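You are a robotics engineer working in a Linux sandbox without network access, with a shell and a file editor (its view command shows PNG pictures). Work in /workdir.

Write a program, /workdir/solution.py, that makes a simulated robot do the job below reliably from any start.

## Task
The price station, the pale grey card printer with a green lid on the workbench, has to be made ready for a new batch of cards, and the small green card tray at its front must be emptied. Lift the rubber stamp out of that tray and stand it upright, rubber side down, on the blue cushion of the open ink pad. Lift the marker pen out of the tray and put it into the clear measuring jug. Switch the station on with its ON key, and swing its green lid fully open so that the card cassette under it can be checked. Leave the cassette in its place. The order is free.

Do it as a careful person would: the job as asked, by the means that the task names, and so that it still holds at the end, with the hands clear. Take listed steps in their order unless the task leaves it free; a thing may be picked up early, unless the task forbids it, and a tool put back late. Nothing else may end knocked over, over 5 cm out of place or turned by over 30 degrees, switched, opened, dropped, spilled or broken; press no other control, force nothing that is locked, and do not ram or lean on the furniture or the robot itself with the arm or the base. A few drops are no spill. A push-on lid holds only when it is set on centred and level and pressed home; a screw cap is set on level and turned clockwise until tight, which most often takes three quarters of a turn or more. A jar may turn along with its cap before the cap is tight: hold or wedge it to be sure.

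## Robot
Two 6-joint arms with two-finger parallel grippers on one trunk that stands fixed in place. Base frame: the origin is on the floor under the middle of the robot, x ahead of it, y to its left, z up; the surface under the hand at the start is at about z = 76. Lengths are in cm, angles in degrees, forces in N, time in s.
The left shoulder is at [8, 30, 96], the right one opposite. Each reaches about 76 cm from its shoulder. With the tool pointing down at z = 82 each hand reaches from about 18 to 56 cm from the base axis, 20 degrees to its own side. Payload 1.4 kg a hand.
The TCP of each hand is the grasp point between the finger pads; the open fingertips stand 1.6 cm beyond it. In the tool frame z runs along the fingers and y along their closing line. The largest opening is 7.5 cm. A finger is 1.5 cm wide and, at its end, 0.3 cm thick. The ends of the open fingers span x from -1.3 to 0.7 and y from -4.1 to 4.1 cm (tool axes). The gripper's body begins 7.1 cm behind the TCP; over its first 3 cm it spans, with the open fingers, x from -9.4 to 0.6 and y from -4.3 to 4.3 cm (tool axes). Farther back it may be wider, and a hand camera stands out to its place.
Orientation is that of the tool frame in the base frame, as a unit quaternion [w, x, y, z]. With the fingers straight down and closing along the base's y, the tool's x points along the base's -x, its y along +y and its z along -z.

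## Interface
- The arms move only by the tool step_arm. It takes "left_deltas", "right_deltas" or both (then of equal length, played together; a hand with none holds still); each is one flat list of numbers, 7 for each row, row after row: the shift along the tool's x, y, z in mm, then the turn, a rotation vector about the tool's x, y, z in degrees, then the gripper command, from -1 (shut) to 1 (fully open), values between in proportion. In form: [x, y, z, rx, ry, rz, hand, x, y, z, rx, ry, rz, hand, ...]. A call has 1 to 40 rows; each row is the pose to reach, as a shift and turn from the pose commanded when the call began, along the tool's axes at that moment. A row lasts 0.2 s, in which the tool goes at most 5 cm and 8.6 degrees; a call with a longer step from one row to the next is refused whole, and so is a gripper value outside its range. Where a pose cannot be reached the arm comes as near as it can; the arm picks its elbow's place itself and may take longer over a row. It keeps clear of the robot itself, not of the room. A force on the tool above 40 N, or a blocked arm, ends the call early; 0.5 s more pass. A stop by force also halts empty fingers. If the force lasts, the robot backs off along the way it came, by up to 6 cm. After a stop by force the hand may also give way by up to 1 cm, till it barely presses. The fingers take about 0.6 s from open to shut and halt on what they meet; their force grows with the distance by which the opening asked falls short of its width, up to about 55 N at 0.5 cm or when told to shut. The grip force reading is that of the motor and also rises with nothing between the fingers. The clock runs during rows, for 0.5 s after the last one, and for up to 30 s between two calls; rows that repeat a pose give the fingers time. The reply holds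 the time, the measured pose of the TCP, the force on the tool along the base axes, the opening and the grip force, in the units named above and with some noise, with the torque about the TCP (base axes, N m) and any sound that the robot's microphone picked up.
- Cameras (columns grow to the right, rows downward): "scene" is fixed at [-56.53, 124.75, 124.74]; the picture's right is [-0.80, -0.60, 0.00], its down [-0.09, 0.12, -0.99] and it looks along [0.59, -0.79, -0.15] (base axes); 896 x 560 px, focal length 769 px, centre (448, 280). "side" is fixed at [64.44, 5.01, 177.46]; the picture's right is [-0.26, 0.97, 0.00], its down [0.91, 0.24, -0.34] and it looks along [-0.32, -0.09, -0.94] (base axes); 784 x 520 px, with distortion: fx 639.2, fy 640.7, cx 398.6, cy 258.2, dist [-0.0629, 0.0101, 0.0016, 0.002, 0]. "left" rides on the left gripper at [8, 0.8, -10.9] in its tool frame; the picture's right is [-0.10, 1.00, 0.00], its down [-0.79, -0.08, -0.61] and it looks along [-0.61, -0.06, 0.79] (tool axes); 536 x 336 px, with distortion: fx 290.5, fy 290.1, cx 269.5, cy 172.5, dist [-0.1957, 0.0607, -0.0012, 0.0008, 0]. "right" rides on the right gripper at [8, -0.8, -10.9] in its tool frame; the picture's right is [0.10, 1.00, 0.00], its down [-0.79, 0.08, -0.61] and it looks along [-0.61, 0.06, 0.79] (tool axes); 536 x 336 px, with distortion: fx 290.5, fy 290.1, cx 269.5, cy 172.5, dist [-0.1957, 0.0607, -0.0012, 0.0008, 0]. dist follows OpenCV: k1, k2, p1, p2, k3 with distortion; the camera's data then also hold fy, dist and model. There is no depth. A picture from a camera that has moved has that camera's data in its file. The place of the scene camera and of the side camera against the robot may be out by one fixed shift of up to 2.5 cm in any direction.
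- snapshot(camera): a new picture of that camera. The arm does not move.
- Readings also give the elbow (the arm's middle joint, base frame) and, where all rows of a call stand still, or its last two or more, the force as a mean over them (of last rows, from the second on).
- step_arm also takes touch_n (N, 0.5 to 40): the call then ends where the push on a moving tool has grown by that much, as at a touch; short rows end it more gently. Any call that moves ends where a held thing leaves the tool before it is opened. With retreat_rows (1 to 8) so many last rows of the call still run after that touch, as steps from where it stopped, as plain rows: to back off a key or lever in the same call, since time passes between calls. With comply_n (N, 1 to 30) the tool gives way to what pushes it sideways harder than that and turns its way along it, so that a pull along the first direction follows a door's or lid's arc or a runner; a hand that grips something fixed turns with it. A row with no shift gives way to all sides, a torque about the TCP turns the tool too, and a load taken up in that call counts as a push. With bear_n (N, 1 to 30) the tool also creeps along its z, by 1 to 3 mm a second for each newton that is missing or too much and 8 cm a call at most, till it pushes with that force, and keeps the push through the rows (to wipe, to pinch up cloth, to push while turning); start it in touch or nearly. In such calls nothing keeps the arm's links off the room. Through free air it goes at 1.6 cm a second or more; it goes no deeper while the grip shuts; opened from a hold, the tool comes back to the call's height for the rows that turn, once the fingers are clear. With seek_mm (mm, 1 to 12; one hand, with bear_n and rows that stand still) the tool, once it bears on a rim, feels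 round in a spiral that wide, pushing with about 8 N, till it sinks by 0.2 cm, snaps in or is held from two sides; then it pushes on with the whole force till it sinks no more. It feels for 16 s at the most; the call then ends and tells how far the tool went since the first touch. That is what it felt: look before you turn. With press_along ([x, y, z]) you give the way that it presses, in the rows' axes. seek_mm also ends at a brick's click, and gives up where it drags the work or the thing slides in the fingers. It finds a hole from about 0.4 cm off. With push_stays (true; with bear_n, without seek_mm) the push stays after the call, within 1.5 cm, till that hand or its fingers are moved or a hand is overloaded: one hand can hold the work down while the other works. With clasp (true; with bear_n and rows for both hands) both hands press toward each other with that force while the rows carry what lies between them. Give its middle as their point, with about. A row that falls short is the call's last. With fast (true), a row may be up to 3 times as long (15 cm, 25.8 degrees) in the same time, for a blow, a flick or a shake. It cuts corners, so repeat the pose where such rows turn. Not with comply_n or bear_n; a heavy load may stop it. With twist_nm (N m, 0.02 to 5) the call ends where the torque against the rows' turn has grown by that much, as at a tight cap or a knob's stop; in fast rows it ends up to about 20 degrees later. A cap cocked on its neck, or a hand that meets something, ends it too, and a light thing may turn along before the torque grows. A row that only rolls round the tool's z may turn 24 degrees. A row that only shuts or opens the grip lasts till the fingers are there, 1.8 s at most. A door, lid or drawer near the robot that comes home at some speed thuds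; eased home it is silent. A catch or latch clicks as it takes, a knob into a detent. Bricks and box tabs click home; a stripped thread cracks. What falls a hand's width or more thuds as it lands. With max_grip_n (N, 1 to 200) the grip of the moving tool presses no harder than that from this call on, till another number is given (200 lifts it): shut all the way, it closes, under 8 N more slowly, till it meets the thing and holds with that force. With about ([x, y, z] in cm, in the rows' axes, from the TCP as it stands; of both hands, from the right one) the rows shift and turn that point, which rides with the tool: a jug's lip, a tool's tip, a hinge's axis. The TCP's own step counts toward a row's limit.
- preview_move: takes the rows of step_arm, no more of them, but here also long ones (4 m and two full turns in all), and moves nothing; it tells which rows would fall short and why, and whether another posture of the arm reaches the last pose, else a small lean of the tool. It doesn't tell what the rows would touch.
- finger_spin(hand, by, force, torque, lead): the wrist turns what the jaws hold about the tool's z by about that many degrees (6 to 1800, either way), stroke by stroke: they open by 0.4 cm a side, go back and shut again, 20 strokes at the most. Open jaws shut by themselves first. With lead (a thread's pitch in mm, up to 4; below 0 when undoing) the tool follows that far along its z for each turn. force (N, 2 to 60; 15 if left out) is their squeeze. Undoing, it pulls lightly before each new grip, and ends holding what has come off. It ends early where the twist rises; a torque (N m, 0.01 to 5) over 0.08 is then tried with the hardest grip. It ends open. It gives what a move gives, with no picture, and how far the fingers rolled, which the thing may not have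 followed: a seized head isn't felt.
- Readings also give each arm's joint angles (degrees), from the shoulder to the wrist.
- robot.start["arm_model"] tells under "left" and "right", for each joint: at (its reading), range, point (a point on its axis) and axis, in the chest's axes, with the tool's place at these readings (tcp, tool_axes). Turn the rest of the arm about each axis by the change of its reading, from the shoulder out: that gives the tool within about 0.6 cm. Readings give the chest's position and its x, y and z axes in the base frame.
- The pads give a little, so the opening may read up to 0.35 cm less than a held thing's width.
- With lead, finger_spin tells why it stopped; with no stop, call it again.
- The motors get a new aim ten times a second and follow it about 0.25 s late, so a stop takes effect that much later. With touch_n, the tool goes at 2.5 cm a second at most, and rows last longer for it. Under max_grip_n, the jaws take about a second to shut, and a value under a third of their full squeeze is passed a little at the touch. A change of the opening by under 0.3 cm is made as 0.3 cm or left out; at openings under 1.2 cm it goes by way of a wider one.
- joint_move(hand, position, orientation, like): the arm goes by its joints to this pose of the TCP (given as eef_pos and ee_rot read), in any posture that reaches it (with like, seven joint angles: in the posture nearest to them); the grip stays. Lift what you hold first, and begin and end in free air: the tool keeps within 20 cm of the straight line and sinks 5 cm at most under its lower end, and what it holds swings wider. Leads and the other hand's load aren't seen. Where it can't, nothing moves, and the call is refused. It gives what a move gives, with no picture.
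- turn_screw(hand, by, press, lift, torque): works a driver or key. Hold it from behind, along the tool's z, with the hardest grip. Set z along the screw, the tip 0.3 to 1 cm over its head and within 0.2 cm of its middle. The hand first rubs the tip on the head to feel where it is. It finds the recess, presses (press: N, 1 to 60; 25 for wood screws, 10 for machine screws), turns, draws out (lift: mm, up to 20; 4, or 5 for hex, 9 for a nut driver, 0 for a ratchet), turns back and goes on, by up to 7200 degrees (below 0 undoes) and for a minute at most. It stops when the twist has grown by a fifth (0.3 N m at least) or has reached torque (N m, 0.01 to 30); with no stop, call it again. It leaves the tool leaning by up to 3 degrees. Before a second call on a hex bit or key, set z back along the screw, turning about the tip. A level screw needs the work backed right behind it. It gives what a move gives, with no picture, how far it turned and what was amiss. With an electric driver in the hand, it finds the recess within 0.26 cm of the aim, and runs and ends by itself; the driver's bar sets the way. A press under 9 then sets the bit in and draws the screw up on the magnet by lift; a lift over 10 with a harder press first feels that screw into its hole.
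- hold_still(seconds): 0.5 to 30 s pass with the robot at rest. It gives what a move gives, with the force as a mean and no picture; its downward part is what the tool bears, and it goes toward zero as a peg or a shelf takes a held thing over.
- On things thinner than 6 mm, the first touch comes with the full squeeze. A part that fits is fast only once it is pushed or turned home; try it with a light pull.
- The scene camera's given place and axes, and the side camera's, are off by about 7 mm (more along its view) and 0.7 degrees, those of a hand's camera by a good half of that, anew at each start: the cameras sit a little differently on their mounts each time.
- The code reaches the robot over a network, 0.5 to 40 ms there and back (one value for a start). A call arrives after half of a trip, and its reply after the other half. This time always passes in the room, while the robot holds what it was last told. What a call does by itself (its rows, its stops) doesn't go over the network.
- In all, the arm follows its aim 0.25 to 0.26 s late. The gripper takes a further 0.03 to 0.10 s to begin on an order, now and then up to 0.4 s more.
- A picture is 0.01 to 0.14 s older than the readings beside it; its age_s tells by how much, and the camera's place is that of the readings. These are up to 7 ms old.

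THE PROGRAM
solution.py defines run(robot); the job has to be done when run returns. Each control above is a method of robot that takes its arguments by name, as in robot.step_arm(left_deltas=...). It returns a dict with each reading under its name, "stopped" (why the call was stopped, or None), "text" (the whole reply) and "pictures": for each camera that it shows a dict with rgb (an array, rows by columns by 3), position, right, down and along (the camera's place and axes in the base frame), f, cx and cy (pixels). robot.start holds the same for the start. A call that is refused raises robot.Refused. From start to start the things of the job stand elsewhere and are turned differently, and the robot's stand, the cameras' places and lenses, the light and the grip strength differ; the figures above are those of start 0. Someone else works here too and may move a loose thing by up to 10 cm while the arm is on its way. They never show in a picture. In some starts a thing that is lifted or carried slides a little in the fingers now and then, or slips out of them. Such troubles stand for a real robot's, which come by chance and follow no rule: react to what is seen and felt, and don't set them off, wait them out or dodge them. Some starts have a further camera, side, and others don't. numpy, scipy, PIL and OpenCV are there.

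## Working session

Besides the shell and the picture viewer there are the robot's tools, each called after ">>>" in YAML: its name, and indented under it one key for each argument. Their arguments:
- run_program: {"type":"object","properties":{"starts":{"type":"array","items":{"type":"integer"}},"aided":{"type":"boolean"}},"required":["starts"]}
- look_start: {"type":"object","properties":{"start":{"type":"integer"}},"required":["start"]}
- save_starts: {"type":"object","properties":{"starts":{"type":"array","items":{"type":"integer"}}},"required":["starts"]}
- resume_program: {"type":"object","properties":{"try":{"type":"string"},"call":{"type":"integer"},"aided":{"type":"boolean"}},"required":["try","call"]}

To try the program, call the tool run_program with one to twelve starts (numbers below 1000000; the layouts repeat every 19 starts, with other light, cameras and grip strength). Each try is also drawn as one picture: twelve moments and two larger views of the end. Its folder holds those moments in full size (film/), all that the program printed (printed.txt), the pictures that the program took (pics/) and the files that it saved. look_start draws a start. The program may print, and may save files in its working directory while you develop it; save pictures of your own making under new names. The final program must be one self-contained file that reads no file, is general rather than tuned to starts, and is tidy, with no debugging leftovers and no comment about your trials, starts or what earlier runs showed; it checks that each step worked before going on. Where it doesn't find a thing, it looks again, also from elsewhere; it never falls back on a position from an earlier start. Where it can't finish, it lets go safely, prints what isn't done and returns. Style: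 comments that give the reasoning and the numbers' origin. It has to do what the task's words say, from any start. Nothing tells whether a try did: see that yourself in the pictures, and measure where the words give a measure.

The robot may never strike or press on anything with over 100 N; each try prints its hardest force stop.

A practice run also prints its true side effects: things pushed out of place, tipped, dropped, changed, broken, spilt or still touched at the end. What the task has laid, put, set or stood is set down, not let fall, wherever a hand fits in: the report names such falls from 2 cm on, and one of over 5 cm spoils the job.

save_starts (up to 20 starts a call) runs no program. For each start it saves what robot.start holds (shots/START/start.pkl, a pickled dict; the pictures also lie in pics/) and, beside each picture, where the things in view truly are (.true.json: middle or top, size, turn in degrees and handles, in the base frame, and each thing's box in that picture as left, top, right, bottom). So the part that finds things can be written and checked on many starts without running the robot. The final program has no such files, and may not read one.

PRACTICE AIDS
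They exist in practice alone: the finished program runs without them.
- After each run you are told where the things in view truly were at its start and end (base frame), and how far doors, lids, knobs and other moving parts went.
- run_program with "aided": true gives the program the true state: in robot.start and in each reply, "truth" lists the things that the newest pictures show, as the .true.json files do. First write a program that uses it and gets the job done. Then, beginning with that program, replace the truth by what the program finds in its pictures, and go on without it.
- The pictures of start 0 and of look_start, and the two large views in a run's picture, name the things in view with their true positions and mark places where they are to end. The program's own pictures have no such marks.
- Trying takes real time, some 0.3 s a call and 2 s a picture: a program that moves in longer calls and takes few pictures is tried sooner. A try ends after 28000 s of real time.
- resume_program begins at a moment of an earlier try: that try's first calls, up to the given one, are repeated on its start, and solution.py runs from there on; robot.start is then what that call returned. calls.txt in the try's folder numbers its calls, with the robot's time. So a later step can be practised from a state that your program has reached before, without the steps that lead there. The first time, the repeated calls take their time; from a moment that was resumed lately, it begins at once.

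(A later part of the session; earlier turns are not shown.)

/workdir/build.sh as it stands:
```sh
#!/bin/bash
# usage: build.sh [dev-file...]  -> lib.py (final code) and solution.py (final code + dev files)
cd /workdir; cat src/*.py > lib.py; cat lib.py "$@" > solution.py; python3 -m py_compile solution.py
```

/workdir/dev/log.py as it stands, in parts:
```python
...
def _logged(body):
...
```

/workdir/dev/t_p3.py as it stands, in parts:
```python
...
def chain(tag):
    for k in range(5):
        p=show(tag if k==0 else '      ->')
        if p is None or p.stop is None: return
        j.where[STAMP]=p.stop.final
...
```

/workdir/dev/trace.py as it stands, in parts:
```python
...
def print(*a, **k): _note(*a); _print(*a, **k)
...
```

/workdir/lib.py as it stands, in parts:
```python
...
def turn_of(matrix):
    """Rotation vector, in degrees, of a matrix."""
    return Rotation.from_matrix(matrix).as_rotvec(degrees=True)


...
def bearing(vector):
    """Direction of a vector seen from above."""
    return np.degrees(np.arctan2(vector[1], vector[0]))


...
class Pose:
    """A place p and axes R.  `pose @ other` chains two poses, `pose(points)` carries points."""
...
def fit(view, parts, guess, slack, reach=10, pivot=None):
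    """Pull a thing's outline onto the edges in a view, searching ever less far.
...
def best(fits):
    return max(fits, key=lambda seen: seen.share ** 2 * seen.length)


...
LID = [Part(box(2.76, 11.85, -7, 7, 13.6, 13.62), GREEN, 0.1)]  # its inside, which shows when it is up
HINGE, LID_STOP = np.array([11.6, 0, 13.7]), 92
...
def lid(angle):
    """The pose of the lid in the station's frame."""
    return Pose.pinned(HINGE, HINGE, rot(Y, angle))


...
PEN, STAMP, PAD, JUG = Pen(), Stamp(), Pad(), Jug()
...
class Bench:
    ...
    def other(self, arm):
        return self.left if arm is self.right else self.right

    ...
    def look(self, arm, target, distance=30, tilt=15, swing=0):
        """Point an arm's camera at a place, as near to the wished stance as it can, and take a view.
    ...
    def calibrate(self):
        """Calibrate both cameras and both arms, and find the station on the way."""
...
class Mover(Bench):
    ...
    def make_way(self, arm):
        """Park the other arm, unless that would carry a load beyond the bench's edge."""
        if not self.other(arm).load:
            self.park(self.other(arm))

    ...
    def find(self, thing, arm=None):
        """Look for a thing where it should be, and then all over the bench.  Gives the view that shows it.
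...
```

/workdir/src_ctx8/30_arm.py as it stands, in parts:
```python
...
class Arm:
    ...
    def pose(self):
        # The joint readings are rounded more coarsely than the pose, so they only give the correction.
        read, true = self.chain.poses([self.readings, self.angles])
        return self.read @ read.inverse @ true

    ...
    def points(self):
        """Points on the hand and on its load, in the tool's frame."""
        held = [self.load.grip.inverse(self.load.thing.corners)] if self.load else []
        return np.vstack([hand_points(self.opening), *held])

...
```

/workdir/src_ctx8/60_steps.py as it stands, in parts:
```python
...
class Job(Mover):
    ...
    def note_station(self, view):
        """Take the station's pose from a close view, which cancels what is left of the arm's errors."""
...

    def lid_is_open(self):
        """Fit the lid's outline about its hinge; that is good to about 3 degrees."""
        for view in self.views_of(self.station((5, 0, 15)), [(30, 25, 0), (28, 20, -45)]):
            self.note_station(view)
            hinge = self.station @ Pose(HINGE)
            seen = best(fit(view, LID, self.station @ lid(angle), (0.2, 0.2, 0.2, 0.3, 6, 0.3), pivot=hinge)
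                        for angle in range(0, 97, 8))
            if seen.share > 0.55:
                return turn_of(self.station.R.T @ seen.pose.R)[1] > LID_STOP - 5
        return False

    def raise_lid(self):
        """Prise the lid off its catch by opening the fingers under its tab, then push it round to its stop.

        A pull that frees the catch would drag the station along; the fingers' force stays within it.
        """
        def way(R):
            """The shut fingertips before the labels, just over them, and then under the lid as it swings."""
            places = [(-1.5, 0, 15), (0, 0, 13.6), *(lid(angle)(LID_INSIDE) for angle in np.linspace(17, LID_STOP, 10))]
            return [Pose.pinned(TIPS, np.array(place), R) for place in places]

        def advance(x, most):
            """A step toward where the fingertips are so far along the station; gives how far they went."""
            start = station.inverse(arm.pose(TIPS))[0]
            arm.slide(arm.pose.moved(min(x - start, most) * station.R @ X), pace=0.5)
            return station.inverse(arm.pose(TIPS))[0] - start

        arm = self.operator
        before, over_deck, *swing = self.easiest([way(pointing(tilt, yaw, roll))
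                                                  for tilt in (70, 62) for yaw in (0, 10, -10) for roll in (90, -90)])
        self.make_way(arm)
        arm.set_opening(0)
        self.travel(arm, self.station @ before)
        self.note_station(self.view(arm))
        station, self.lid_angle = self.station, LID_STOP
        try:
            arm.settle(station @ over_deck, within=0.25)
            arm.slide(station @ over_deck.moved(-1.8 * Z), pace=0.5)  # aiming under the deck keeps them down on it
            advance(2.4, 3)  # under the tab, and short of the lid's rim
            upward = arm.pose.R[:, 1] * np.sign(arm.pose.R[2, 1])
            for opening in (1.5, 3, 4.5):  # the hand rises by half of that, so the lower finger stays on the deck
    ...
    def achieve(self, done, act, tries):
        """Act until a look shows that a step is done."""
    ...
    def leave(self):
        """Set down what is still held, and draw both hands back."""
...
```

View /workdir/v/a.png

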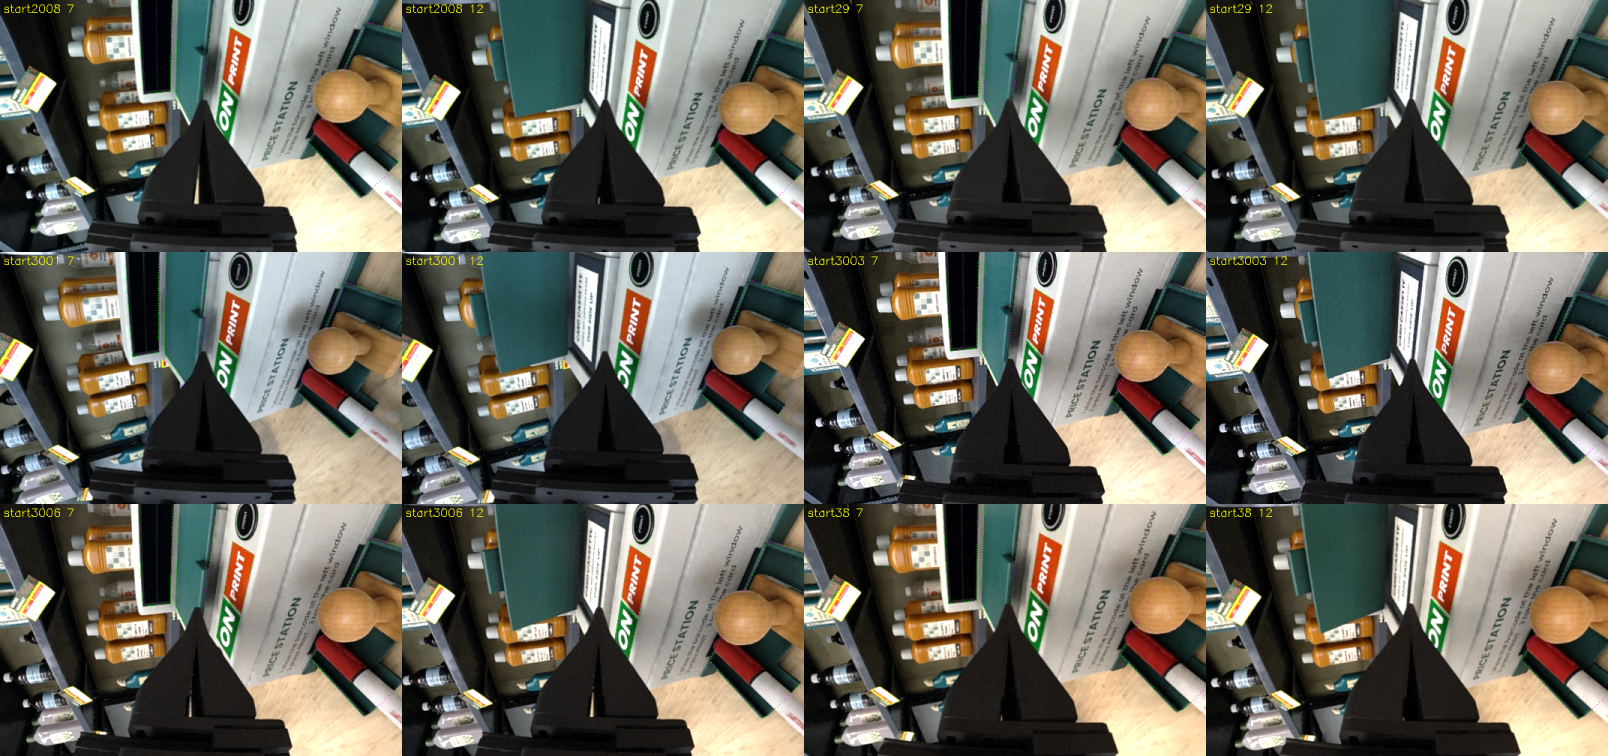

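```bash
cd /workdir; cp -r src src_ctx9; python3 - <<'EOF'
p='src/60_steps.py'; s=open(p).read()
a=s.index('    def lid_is_open(self):'); b=s.index('    def raise_lid(self):')
new='''    def lid_is_open(self):
        """Fit the lid's outline about its hinge; that is good to about 3 degrees.

        From the front, the edge of a lid that is nearly up moves along the line of sight.  So each arm
        looks from 60 degrees to its own side, the second one only if the first leaves a doubt.
        """
        place = self.station((5, 0, 15))
        for arm in (self.operator, self.other(self.operator)):
            shoulder = arm.chain.points[0]
            self.make_way(arm)
            view = self.look(arm, place, 30, 25, self.station.yaw - 60 * np.sign(shoulder[1]) - bearing(place - shoulder))
            self.note_station(view)
            hinge = self.station @ Pose(HINGE)
            seen = best(fit(view, LID, self.station @ lid(angle), (0.2, 0.2, 0.2, 0.3, 6, 0.3), pivot=hinge)
                        for angle in range(0, 97, 8))
            lacking = LID_STOP - turn_of(self.station.R.T @ seen.pose.R)[1]
            if seen.share > 0.55 and not 5 < lacking < 10:
                return lacking <= 5
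        return False

'''
new=new.replace('''            self.make_way(arm)
            view = self.look(arm, place, 30, 25, self.station.yaw - 60 * np.sign(shoulder[1]) - bearing(place - shoulder))
''','''            heading = self.station.yaw - 60 * np.sign(shoulder[1])
            self.make_way(arm)
            view = self.look(arm, place, 30, 25, heading - bearing(place - shoulder))
''')
open(p,'w').write(s[:a]+new+s[b:])
EOF
cat > dev/lidcheck.py <<'EOF'


def _body(robot):
    job = Job(robot); job.calibrate(); job.hints = {}
    job.find(JUG)
    print('shut ->', job.lid_is_open())
    job.achieve(job.lid_is_open, job.raise_lid, 4)
    print('done')
    job.leave()
run = _logged(_body)
EOF
sed -n 1,60p dev/dry.py; cat src/30_arm.py
```

```text
# kinematic dry run of the whole job with true poses; monitors clearances
from rp import *
from summ import truth
import os; os.chdir('/workdir')
class Sim:
    class Refused(Exception): pass
    def __init__(s,n,seed):
        s.start=pickle.load(open(f'/workdir/shots/{n}/start.pkl','rb')); s.state=dict(s.start,stopped=None,text=''); s.ch={h:Chain(s.start,h) for h in('left','right')}; s.calls=0
        T=truth(n); b=Fake(); s.S=b.station=Pose(np.r_[np.array(T['price station lid']['centre'][:2])-[6.8,0],76])
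        s.true={t:truth_pose(b,T,k) for k,t in dict(pen=PEN,stamp=STAMP,pad=PAD,jug=JUG).items()}
        c=T['ink pad']; s.case=s.true[PAD].inverse@Pose.level(*c['centre'],c['yaw']); s.low={}; s.phase=''; s.held={}; s.short=0
        if seed:
            g=np.random.default_rng(seed*100+n)
            for t in (JUG,PAD):
                for _ in range(200):
                    d=np.r_[g.uniform(-8,8,2),0]; old=s.true[t]; s.true[t]=new=old.moved(d,(0,0,g.uniform(-180,180)))
                    jug,case=s.true[JUG],s.true[PAD]@s.case; cp=case(np.array(list(itertools.product((-5.6,0,5.6),(-7.2,0,7.2),(0,)))))
                    jp=jug(np.vstack([lathe((1,6.3)),[(10,0,1)]])); st=block(s.S,-10,18,-9.5,9.5,-9,30)
                    if norm(d)<10 and st(jp).min()>0.5 and st(cp).min()>0.5 and norm((cp[:,None]-jp)[...,:2]).min()>3 and cp[:,0].min()>s.S.p[0]-38 and jug.p[0]<66: break
                    s.true[t]=old
    def watch(s,h,P,q):
        w=s.state[h+'_gripper_width']; pts=hand_points(w)
        if h in s.held: t,g=s.held[h]; s.true[t]=P@g.inverse; pts=np.vstack([pts,g.inverse(t.corners)]) if 'lower' not in s.phase and 'take' not in s.phase else pts
        c=s.ch[h].cloud([P],pts)[0]; fore=s.ch[h].skeletons(q)[0][:5]; J=s.true[JUG]; S=s.S
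        obs=dict(jug=tube(J.p,5.2,6.3,90.5),handle=block(J,5.5,10,-1,1,2,13.5),case=block(s.true[PAD]@s.case,-5.6,5.6,-7.2,7.2,-2,.8))
        if s.phase not in('raise_lid','press_key'): obs.update(body=block(S,-2.4,18,-9.2,9.2,0,12.8),disp=block(S,12,18,-9.2,9.2,0,18.6))
        for t in (PEN,STAMP):
            if t.name not in s.phase and not(h in s.held and s.held[h][0] is t): obs.update({t.name[-3:]+str(i):o for i,o in enumerate(t.obstacles(s.true[t]))})
        for k,o in obs.items():
            d=min(o(c).min(),o(fore).min()-3)
            if d<s.low.get(k,(2,))[0] and not(k=="body" and h in s.held and d>0): s.low[k]=(d,s.phase[:7]+h[0]+'@%.0f,%.0f,%.0f#%d'%(*S.inverse(P.p),o(c).argmin() if o(c).min()<=d else -1))
    def step_arm(s,**kw):
        s.calls+=1; h='left' if 'left_deltas' in kw else 'right'
        rows=np.array(kw[h+'_deltas']).reshape(-1,7); assert len(rows)<=40
        d=np.diff(np.vstack([np.zeros(7),rows]),axis=0); assert norm(d[:,:3]).max()<50,d
        Rs=[np.eye(3)]+[turn(r) for r in rows[:,3:6]]; assert max(norm(turn_of(a.T@b)) for a,b in zip(Rs,Rs[1:]))<8.6
        p0=Pose(s.state[h+'_eef_pos'],Rotation.from_quat(np.roll(s.state[h+'_ee_rot'],-1)).as_matrix()); Ps=[p0@Pose(r[:3]/10,turn(r[3:6])) for r in rows]
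        Q,m=s.ch[h].solve(Ps); s.short+=(m<-10.5).any()
        for P,q in zip(Ps,Q): s.watch(h,P,q)
        p=s.ch[h].poses(Q[-1])[0]; w=(rows[-1,6]+1)*3.75
        if w<1 and h not in s.held and 'take' in s.phase: t=PEN if 'pen' in s.phase else STAMP; s.held[h]=(t,s.true[t].inverse@p)
        if w>4: s.held.pop(h,None)
        if h in s.held: w=s.held[h][0].width
        s.state=dict(s.state); s.state.update({h+'_eef_pos':p.p,h+'_ee_rot':np.roll(Rotation.from_matrix(p.R).as_quat(),1),h+'_joint angles':np.insert(Q[-1],2,0),h+'_gripper_width':w})
        return s.state
    def hold_still(s,seconds): return s.state
    def snapshot(s,camera):
        P=Pose(s.state[camera+'_eef_pos'],Rotation.from_quat(np.roll(s.state[camera+'_ee_rot'],-1)).as_matrix()); P0=Pose(s.start[camera+'_eef_pos'],Rotation.from_quat(np.roll(s.start[camera+'_ee_rot'],-1)).as_matrix()); M=P@P0.inverse
        p=s.start['pictures'][camera]; return dict(pictures={camera:{**p,'position':M(p['position']),**{k:M.R@p[k] for k in('right','down','along')}}})
class Dry(Job):
    def sight_station(j,arm,view): return j.sim.S
    def adjust(j,s):
        j.station=j.sim.S; g=np.random.default_rng(int(j.sim.true[JUG].p[0]*1000))
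        for a in j.arms: a.chain.allow_for(g.normal(0,1,6)*(1,2,2,3,1.5,3))
    def note_station(j,v): pass
    def check_load(j,a): pass
    def spot(j,t,v):
        ok=v.shows(j.sim.true[t](t.points)).mean()>(.3 if t is PEN else .5) and norm(j.sim.true[t].p-v.camera.p)<2*t.distance
        if ok: j.where[t]=t.plain(j.sim.true[t]) if t is not JUG else Pose(j.sim.true[t].p)
        j.looks+=1; return ok


# --------------------------------------------------------------------------------------------------
# An arm: kinematics, calibration, motion and its camera
# --------------------------------------------------------------------------------------------------
FULL_OPENING = 7.5
JOINTS = [0, 1, 3, 4, 5, 6]  # the third of the seven listed joints does not exist on this arm
SQUARE = np.array([0, 30, 90, 60, 90, 0])  # the posture with the arm straight ahead and the tool straight down
STIFFNESS = np.array([8000, 8000, 8000, 1000, 1000, 1000])  # N cm per radian: the force read against the joints' lag
Load = namedtuple("Load", "thing grip home")  # what a hand holds, the tool's pose in its frame, and where it lay


class Mishap(Exception):
    """Something is not as it was last seen, so the step has to look again and start over."""


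class Chain:
    """An arm's kinematics from the robot's own model, for many postures at once."""

    def __init__(self, start, hand):
        model = start["arm_model"][hand]
        chest = Pose(start["chest position"], upright(np.transpose(start["chest axes"])))
        self.rest = np.array(model["at"])[JOINTS]
        self.limits = np.array(model["range"])[JOINTS].T
        self.low, self.high = self.limits
        self.points = chest(model["point"])[JOINTS]
        axes = (np.array(model["axis"]) @ chest.R.T)[JOINTS]
        self.axes = axes / norm(axes)[:, None]
        self.tool = chest @ Pose(model["tcp"], upright(np.transpose(model["tool_axes"])))
        # The model is given for the posture at the start, and is restated here for the square one.
        p, R, self.points, self.axes = (rows[0] for rows in self.forward(SQUARE[None]))
        self.rest, self.tool = SQUARE, Pose(p, R)

    def allow_for(self, errors):
        """The limits hold for the readings too, and these differ from the true angles by the errors."""
        self.low, self.high = self.limits + (errors.clip(min=0), errors.clip(max=0))

    def forward(self, angles):
        """For rows of joint angles: the tool's places and axes, and the joints' points and axes."""
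        R, p, points, axes = np.tile(np.eye(3), (len(angles), 1, 1)), np.zeros((len(angles), 3)), [], []
        for point, axis, angle in zip(self.points, self.axes, (angles - self.rest).T):
            points.append(R @ point + p)
            axes.append(R @ axis)
            R = R @ rot(axis, angle[:, None, None])
            p = points[-1] - R @ point
        return R @ self.tool.p + p, R @ self.tool.R, np.stack(points, 1), np.stack(axes, 1)

    def poses(self, angles):
        return [Pose(p, R) for p, R in zip(*self.forward(np.atleast_2d(angles))[:2])]

    def skeletons(self, angles):
        """For rows of joint angles: points along the arm's middle, from the elbow to the fingers and the camera."""
        p, R, joints, _ = self.forward(np.atleast_2d(angles))
        hand = np.array([(-4.4, 0, -16), (-4.4, 3, -8), (-4.4, -3, -8), (-1.5, 0, -3), (2.5, 0, -12), (8.5, 0, -11.5)])
        forearm = np.linspace(joints[:, 2], joints[:, 3], 5, axis=1)
        return np.hstack([forearm, joints[:, 4:5], p[:, None] + hand @ R.transpose(0, 2, 1)])

    def cloud(self, tools, points):
        """For each tool pose: some points of the hand, and the wrist's motors, which keep to the arm's plane."""
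        p, R = np.array([tool.p for tool in tools]), np.array([tool.R for tool in tools])
        wrist = p + R @ WRIST
        across = np.cross(Z, wrist - self.points[0])
        outward = np.cross(R[..., 2], across)
        axes = np.stack([outward, across, np.cross(outward, across)], 1)
        motors = wrist[:, None] + MOTORS @ (axes / norm(axes)[..., None])
        return np.hstack([p[:, None] + points @ R.transpose(0, 2, 1), motors])

    def solve(self, poses):
        """Joint angles for tool poses, and the degrees that they keep from the nearest limit.

        The first joint aims the arm's plane at the wrist, the next three bend in it, the last two turn the hand.
        A pose out of reach gets a negative figure that grows with the miss.
        """
        places, axes = np.array([pose.p for pose in poses]), np.array([pose.R for pose in poses])
        wrist = places + axes @ WRIST - self.points[0]
        swing = bearing(wrist.T)
        in_plane = Rotation.from_matrix(rot(Z, -swing[:, None, None]) @ axes @ self.tool.R.T)
        pitch, side, roll = in_plane.as_euler("YXZ").T
        # The links are taken as complex numbers in that plane, so that a bend is a product.
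        plinth, upper, fore, hand = np.diff([*self.points[:4], self.tool(WRIST)], axis=0) @ (1, 0, -1j)
        span = norm(wrist[:, :2]) - 1j * wrist[:, 2] - plinth - hand * np.exp(1j * pitch)
        cosine = (abs(span) ** 2 - abs(upper) ** 2 - abs(fore) ** 2) / (2 * abs(upper * fore))
        elbow = np.arccos(cosine.clip(-1, 1)) - np.angle(fore / upper)
        shoulder = np.angle(span / (upper + fore * np.exp(1j * elbow)))
        turns = np.column_stack([swing, *np.degrees([shoulder, elbow, pitch - shoulder - elbow, side, roll])])
        angles = SQUARE + turns * (self.axes * (Z, Y, Y, Y, X, Z)).sum(1)
        angles = angles.clip(self.low + 2, self.high - 2)  # a soft joint's aim leads it by 2 degrees
        miss = norm(self.forward(angles)[0] - places)
        room = np.minimum(angles - self.low, self.high - angles)
        room[:, 2] -= 10  # a nearly straight elbow has little reach left to correct with
        return angles, np.where(miss < 0.1, room.min(1), -10 - miss)


class Arm:
    """Poses here are true ones: the joints' readings plus the errors found by calibration."""

    def __init__(self, robot, hand):
        self.robot, self.hand = robot, hand
        self.chain = Chain(robot.start, hand)
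        self.errors = np.zeros(6)  # true joint angles less their readings
        self.mount_error = np.zeros(3)  # true place of the camera less its given one, in the tool's frame
        self.bench = 1.0  # colour of the bench in this camera
        self.grip = 1.0  # the last gripper command
        self.load = None
        self.note(robot.start)

    def note(self, reply):
        self.reply = reply
        quaternion = np.roll(reply[f"{self.hand}_ee_rot"], -1)
        self.read = Pose(reply[f"{self.hand}_eef_pos"], Rotation.from_quat(quaternion).as_matrix())
        self.readings = np.array(reply[f"{self.hand}_joint angles"])[JOINTS]
        self.opening = reply[f"{self.hand}_gripper_width"]

    @property
    def angles(self):
        return self.readings + self.errors

    @property
    def pose(self):
        # The joint readings are rounded more coarsely than the pose, so they only give the correction.
        read, true = self.chain.poses([self.readings, self.angles])
        return self.read @ read.inverse @ true

    def sweep(self, postures, pace):
        """Rows that lead by the joints through some postures, at most `pace` cm or twice as many degrees each."""
        rows = [self.angles]
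        for posture in postures:
            p, R = self.chain.forward(np.linspace(rows[-1], posture, 11))[:2]
            longest = max(norm(np.diff(p, axis=0)).max(), norm(turn_of(R[1:] @ R[:-1].transpose(0, 2, 1))).max() / 2)
            rows += list(np.linspace(rows[-1], posture, int(10 * longest / pace) + 2)[1:])
        return rows

    def follow(self, postures, pace=1.0, **options):
        """Run through postures, given as true joint angles.

        The steps are reckoned from where the tool is, and the robot adds them to where it was told
        to be.  So the lead that the soft joints need against sag and friction is carried along.
        """
        poses = self.chain.poses(self.sweep([*postures, postures[-1]], pace) - self.errors)
        for first in range(0, len(poses) - 1, 40):  # a call takes 40 rows
            steps = [poses[first].inverse @ pose for pose in poses[first + 1:first + 41]]
            deltas = [float(value) for step in steps for value in (*10 * step.p, *turn_of(step.R), self.grip)]
            try:
                self.note(self.robot.step_arm(**{f"{self.hand}_deltas": deltas}, **options))
            except self.robot.Refused as refusal:
                raise Mishap(f"a move of the {self.hand} arm was refused: {refusal}") from refusal
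            if self.reply["stopped"]:
                raise Mishap(f"the {self.hand} arm was stopped: {self.reply['stopped']}")
            if "out of reach" in self.reply["text"]:
                break  # the call ended short, so the next one's steps would start from the wrong pose

    def slide(self, goal, pace=1.0):
        """Move the tool along a straight line."""
        here = self.pose
        shift, rotation = here.gap_to(goal)
        count = int(max(norm(shift), norm(rotation) / 2) / pace) + 1
        self.follow(self.chain.solve([here.toward(goal, (i + 1) / count) for i in range(count)])[0], 1.5 * pace)

    def settle(self, goal, within=0.15, at_worst=1.0):
        """Slide to a pose and take up what friction leaves of the way, with 3 cm of lead (6 N) at most."""
        misses = []
        for _ in range(5):
            self.slide(goal)
            shift, rotation = self.pose.gap_to(goal)
            misses.append(shift)
            if norm(misses).sum() > 3 or (norm(shift) < within and norm(rotation) < 10 * within):
                break
        if norm(shift) > at_worst:
            self.slide(self.pose.moved(-sum(misses)))  # give the lead up, or it would put the next move off its way
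            raise Mishap(f"the {self.hand} hand stays {norm(shift):.1f} cm short of its aim")

    def strained(self, force):
        """The posture to ask for so that the tool, held where it is, pushes with a force."""
        p, _, points, axes = self.chain.forward(self.angles[None])
        return self.angles + np.degrees(np.cross(axes[0], p - points[0]) @ force / STIFFNESS)

    def set_opening(self, opening, force=25):
        self.grip = 2 * opening / FULL_OPENING - 1
        self.follow([self.angles], max_grip_n=force)

    def holds(self, width):
        """Whether something of this width is between the fingers; the pads give by 0.35 cm."""
        return -0.7 < self.opening - width < 0.5

    @property
    def emptied(self):
        """Whether the fingers have shut on nothing: the thinnest part of a load is 1.2 cm thick."""
        return self.opening < 0.6

    def wait(self):
        """The arm and the fingers creep on a little after a move."""
        self.note(self.robot.hold_still(seconds=0.5))

    @property
    def points(self):
        """Points on the hand and on its load, in the tool's frame."""
        held = [self.load.grip.inverse(self.load.thing.corners)] if self.load else []
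        return np.vstack([hand_points(self.opening), *held])

    def view_of(self, picture, tips=0):
        """A picture as a view with the gripper left out, but for so many sections of the fingertips."""
        given = Pose(picture["position"], upright(np.transpose([picture[k] for k in ("right", "down", "along")])))
        view = View(picture, self.pose @ Pose(self.mount_error) @ self.read.inverse @ given, self.bench)
        for side in (1, -1):
            for section in range(tips, 3):
                view.hide(self.pose(finger(side, self.opening)[section:section + 2].reshape(-1, 3)))
        view.hide(self.pose(box(-9.4, 0.6, -6.5, 6.5, -6.1, -6.1)))  # the rail that the fingers run on
        return view

    def picture(self):
        self.wait()
        return self.robot.snapshot(camera=self.hand)["pictures"][self.hand]

    def view(self):
        return self.view_of(self.picture())

    def calibrate_camera(self, pictures):
        """Find the camera's place from its view of the open fingers, and the bench's colour.

        The fingers are dark and keep their place in the picture, so the brightest of several
        pictures shows them against a light ground all round.  The last picture is the present one.
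        """
        view = self.view_of({**pictures[-1], "rgb": np.max([picture["rgb"] for picture in pictures], 0)}, tips=2)
        fingers = [Part(finger(side, self.opening)[section:section + 2].reshape(-1, 3), DARK, 0.1)
                   for side in (1, -1) for section in (0, 1)]
        seen = fit(view, fingers, self.pose, slack=(0.5, 0.5, 0.5, 0.01, 0.01, 0.01), reach=16)
        self.mount_error = -self.pose.inverse(seen.pose.p)
        # The top third of the picture is what lies under the hand: mostly bare bench.
        ground = self.view_of(pictures[-1]).rgb[:110, 150:-150].reshape(-1, 3)
        self.bench = np.median(ground[ground.sum(1) > np.median(ground.sum(1))], 0)
```

View /workdir/runs/051_start2008/film.png

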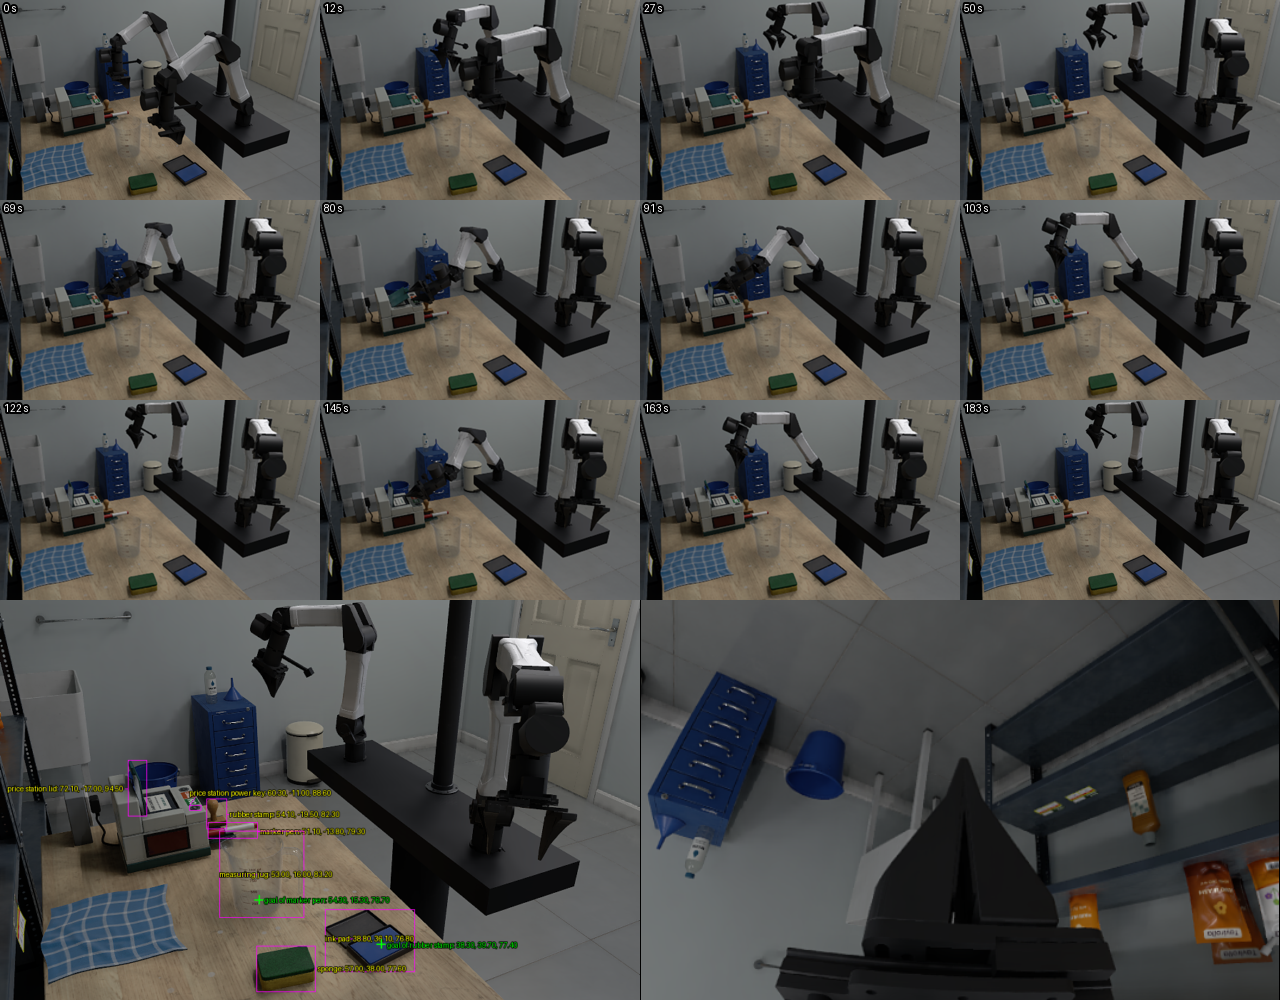

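```bash
cd /workdir; ./build.sh; awk 'length>120' solution.py; wc -l solution.py; python3 -m pyflakes solution.py 2>&1 | head; cp solution.py solution_final_d.py; diff solution_final_c.py solution_final_d.py
```

```text
1531 solution.py
python3.13: No module named pyflakes
1407,1408c1407,1417
<         """Fit the lid's outline about its hinge; that is good to about 3 degrees."""
<         for view in self.views_of(self.station((5, 0, 15)), [(30, 25, 0), (28, 20, -45)]):
---
>         """Fit the lid's outline about its hinge; that is good to about 3 degrees.
> 
>         From the front, the edge of a lid that is nearly up moves along the line of sight.  So each arm
>         looks from 60 degrees to its own side, the second one only if the first leaves a doubt.
>         """
>         place = self.station((5, 0, 15))
>         for arm in (self.operator, self.other(self.operator)):
>             shoulder = arm.chain.points[0]
>             heading = self.station.yaw - 60 * np.sign(shoulder[1])
>             self.make_way(arm)
>             view = self.look(arm, place, 30, 25, heading - bearing(place - shoulder))
1413,1414c1422,1424
<             if seen.share > 0.55:
<                 return turn_of(self.station.R.T @ seen.pose.R)[1] > LID_STOP - 5
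---
>             lacking = LID_STOP - turn_of(self.station.R.T @ seen.pose.R)[1]
>             if seen.share > 0.55 and not 5 < lacking < 10:
>                 return lacking <= 5
```

>>> run_program:
  starts: [3003,2008]

```text
start 3003: the program ran to its end; ended at 391 s after 201 calls; force stops 0; side effects: none; picture: runs/052_start3003/film.png
truly, at the start (base frame, cm): rubber stamp middle [49.0, -9.5, 82.3], turned 0.0 degrees; pad top [32.1, 13.0, 77.4], turned 72.0 degrees; marker pen middle [46.0, -3.8, 79.3], turned 0.0 degrees; measuring jug middle [52.0, 33.0, 83.2], turned 150.0 degrees; price station power key middle [55.2, -1.0, 88.6], slid to -0.0 (shut 0.0, open 0.2); price station lid middle [62.0, -7.0, 89.7], turned to -0.0 degrees (shut 0.0, open 92.0); ink pad middle [28.6, 14.1, 76.8], turned 72.0 degrees; price station print key middle [55.2, -13.0, 88.6], slid to -0.0 (shut 0.0, open 0.2); sponge middle [52.0, 48.0, 77.6]; price station middle [59.3, -6.9, 85.2], turned -90.0 degrees; returns card middle [55.0, 60.0, 76.0], turned -5.0 degrees; price station plug middle [77.8, -22.5, 84.8], turned -90.0 degrees; price station cord middle [75.7, -18.1, 77.5]; cleaning cloth middle [78.9, 20.6, 76.1], its own corners [[66.4, 33.7, 76.1], [65.5, 10.0, 76.3], [89.8, 8.6, 76.1], [90.7, 32.3, 76.2]], 100% lying open
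truly, at the end (base frame, cm): rubber stamp middle [31.8, 12.8, 81.3], turned 72.0 degrees; pad top [32.1, 13.0, 77.4], turned 72.0 degrees; marker pen middle [54.3, 32.5, 81.6], turned -39.0 degrees; measuring jug middle [52.1, 33.0, 83.2], turned 150.0 degrees; price station power key middle [55.2, -1.0, 88.6], slid to -0.0 (shut 0.0, open 0.2); price station lid middle [67.0, -7.0, 94.5], turned to 92.0 degrees (shut 0.0, open 92.0); sponge middle [52.0, 48.0, 77.6]; returns card middle [55.0, 60.0, 76.0], turned -5.0 degrees
truly, parts that move: price station power key slides from 0 (shut) to 2 (open) mm: -0 at the start, -0 to -0 on the way, -0 at the end; price station lid turns from 0 (shut) to 92 (open) degrees: -0 at the start, -0 to 92 on the way, 92 at the end; price station print key slides from 0 (shut) to 2 (open) mm: -0 at the start, -0 to -0 on the way, -0 at the end; kitchen scale tare button slides from 0 (shut) to 2 (open) mm: -0 at the start, -0 to -0 on the way, -0 at the end
Done: the pen is in the jug, the stamp is on the ink pad, the station is on and its lid is open.

start 2008: the program ran to its end; ended at 421 s after 227 calls; force stops 0; side effects: none; picture: runs/052_start2008/film.png
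truly, at the start (base frame, cm): rubber stamp middle [54.0, -19.5, 82.3], turned 0.0 degrees; pad top [38.3, 39.7, 77.4], turned -171.0 degrees; marker pen middle [51.0, -13.8, 79.3], turned 0.0 degrees; measuring jug middle [53.0, 16.0, 83.2], turned 151.0 degrees; price station power key middle [60.2, -11.0, 88.6], slid to -0.0 (shut 0.0, open 0.2); price station lid middle [67.0, -17.0, 89.7], turned to -0.0 degrees (shut 0.0, open 92.0); ink pad middle [38.8, 36.1, 76.8], turned -171.0 degrees; price station print key middle [60.2, -23.0, 88.6], slid to -0.0 (shut 0.0, open 0.2); sponge middle [57.0, 38.0, 77.6]; returns card middle [60.0, 50.0, 76.0], turned -5.0 degrees; price station middle [64.3, -16.9, 85.2], turned -90.0 degrees; kitchen scale tare button middle [55.4, 60.5, 77.9], slid to -0.0 (shut 0.0, open 0.2); price station plug middle [82.8, -32.5, 84.8], turned -90.0 degrees; price station cord middle [80.7, -28.1, 77.5]; kitchen scale middle [64.0, 66.0, 76.9], turned -90.0 degrees
truly, at the end (base frame, cm): rubber stamp middle [38.2, 39.6, 81.3], turned -171.0 degrees; pad top [38.3, 39.7, 77.4], turned -171.0 degrees; marker pen middle [55.2, 15.4, 81.5], turned 145.0 degrees; measuring jug middle [53.0, 16.0, 83.2], turned 151.0 degrees; price station power key middle [60.2, -11.0, 88.6], slid to -0.0 (shut 0.0, open 0.2); price station lid middle [72.0, -17.0, 94.5], turned to 92.0 degrees (shut 0.0, open 92.0); ink pad middle [38.8, 36.1, 76.8], turned -171.0 degrees; kitchen scale tare button middle [55.4, 60.5, 77.9], slid to -0.0 (shut 0.0, open 0.2)
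truly, parts that move: price station power key slides from 0 (shut) to 2 (open) mm: -0 at the start, -0 to -0 on the way, -0 at the end; price station lid turns from 0 (shut) to 92 (open) degrees: -0 at the start, -0 to 92 on the way, 92 at the end; price station print key slides from 0 (shut) to 2 (open) mm: -0 at the start, -0 to -0 on the way, -0 at the end; kitchen scale tare button slides from 0 (shut) to 2 (open) mm: -0 at the start, -0 to -0 on the way, -0 at the end; right workbench drawer slides from 0 (shut) to 475 (open) mm: 0 at the start, 0 to 0 on the way, 0 at the end; middle workbench drawer slides from 0 (shut) to 475 (open) mm: 0 at the start, 0 to 0 on the way, 0 at the end
Done: the pen is in the jug, the stamp is on the ink pad, the station is on and its lid is open.
```

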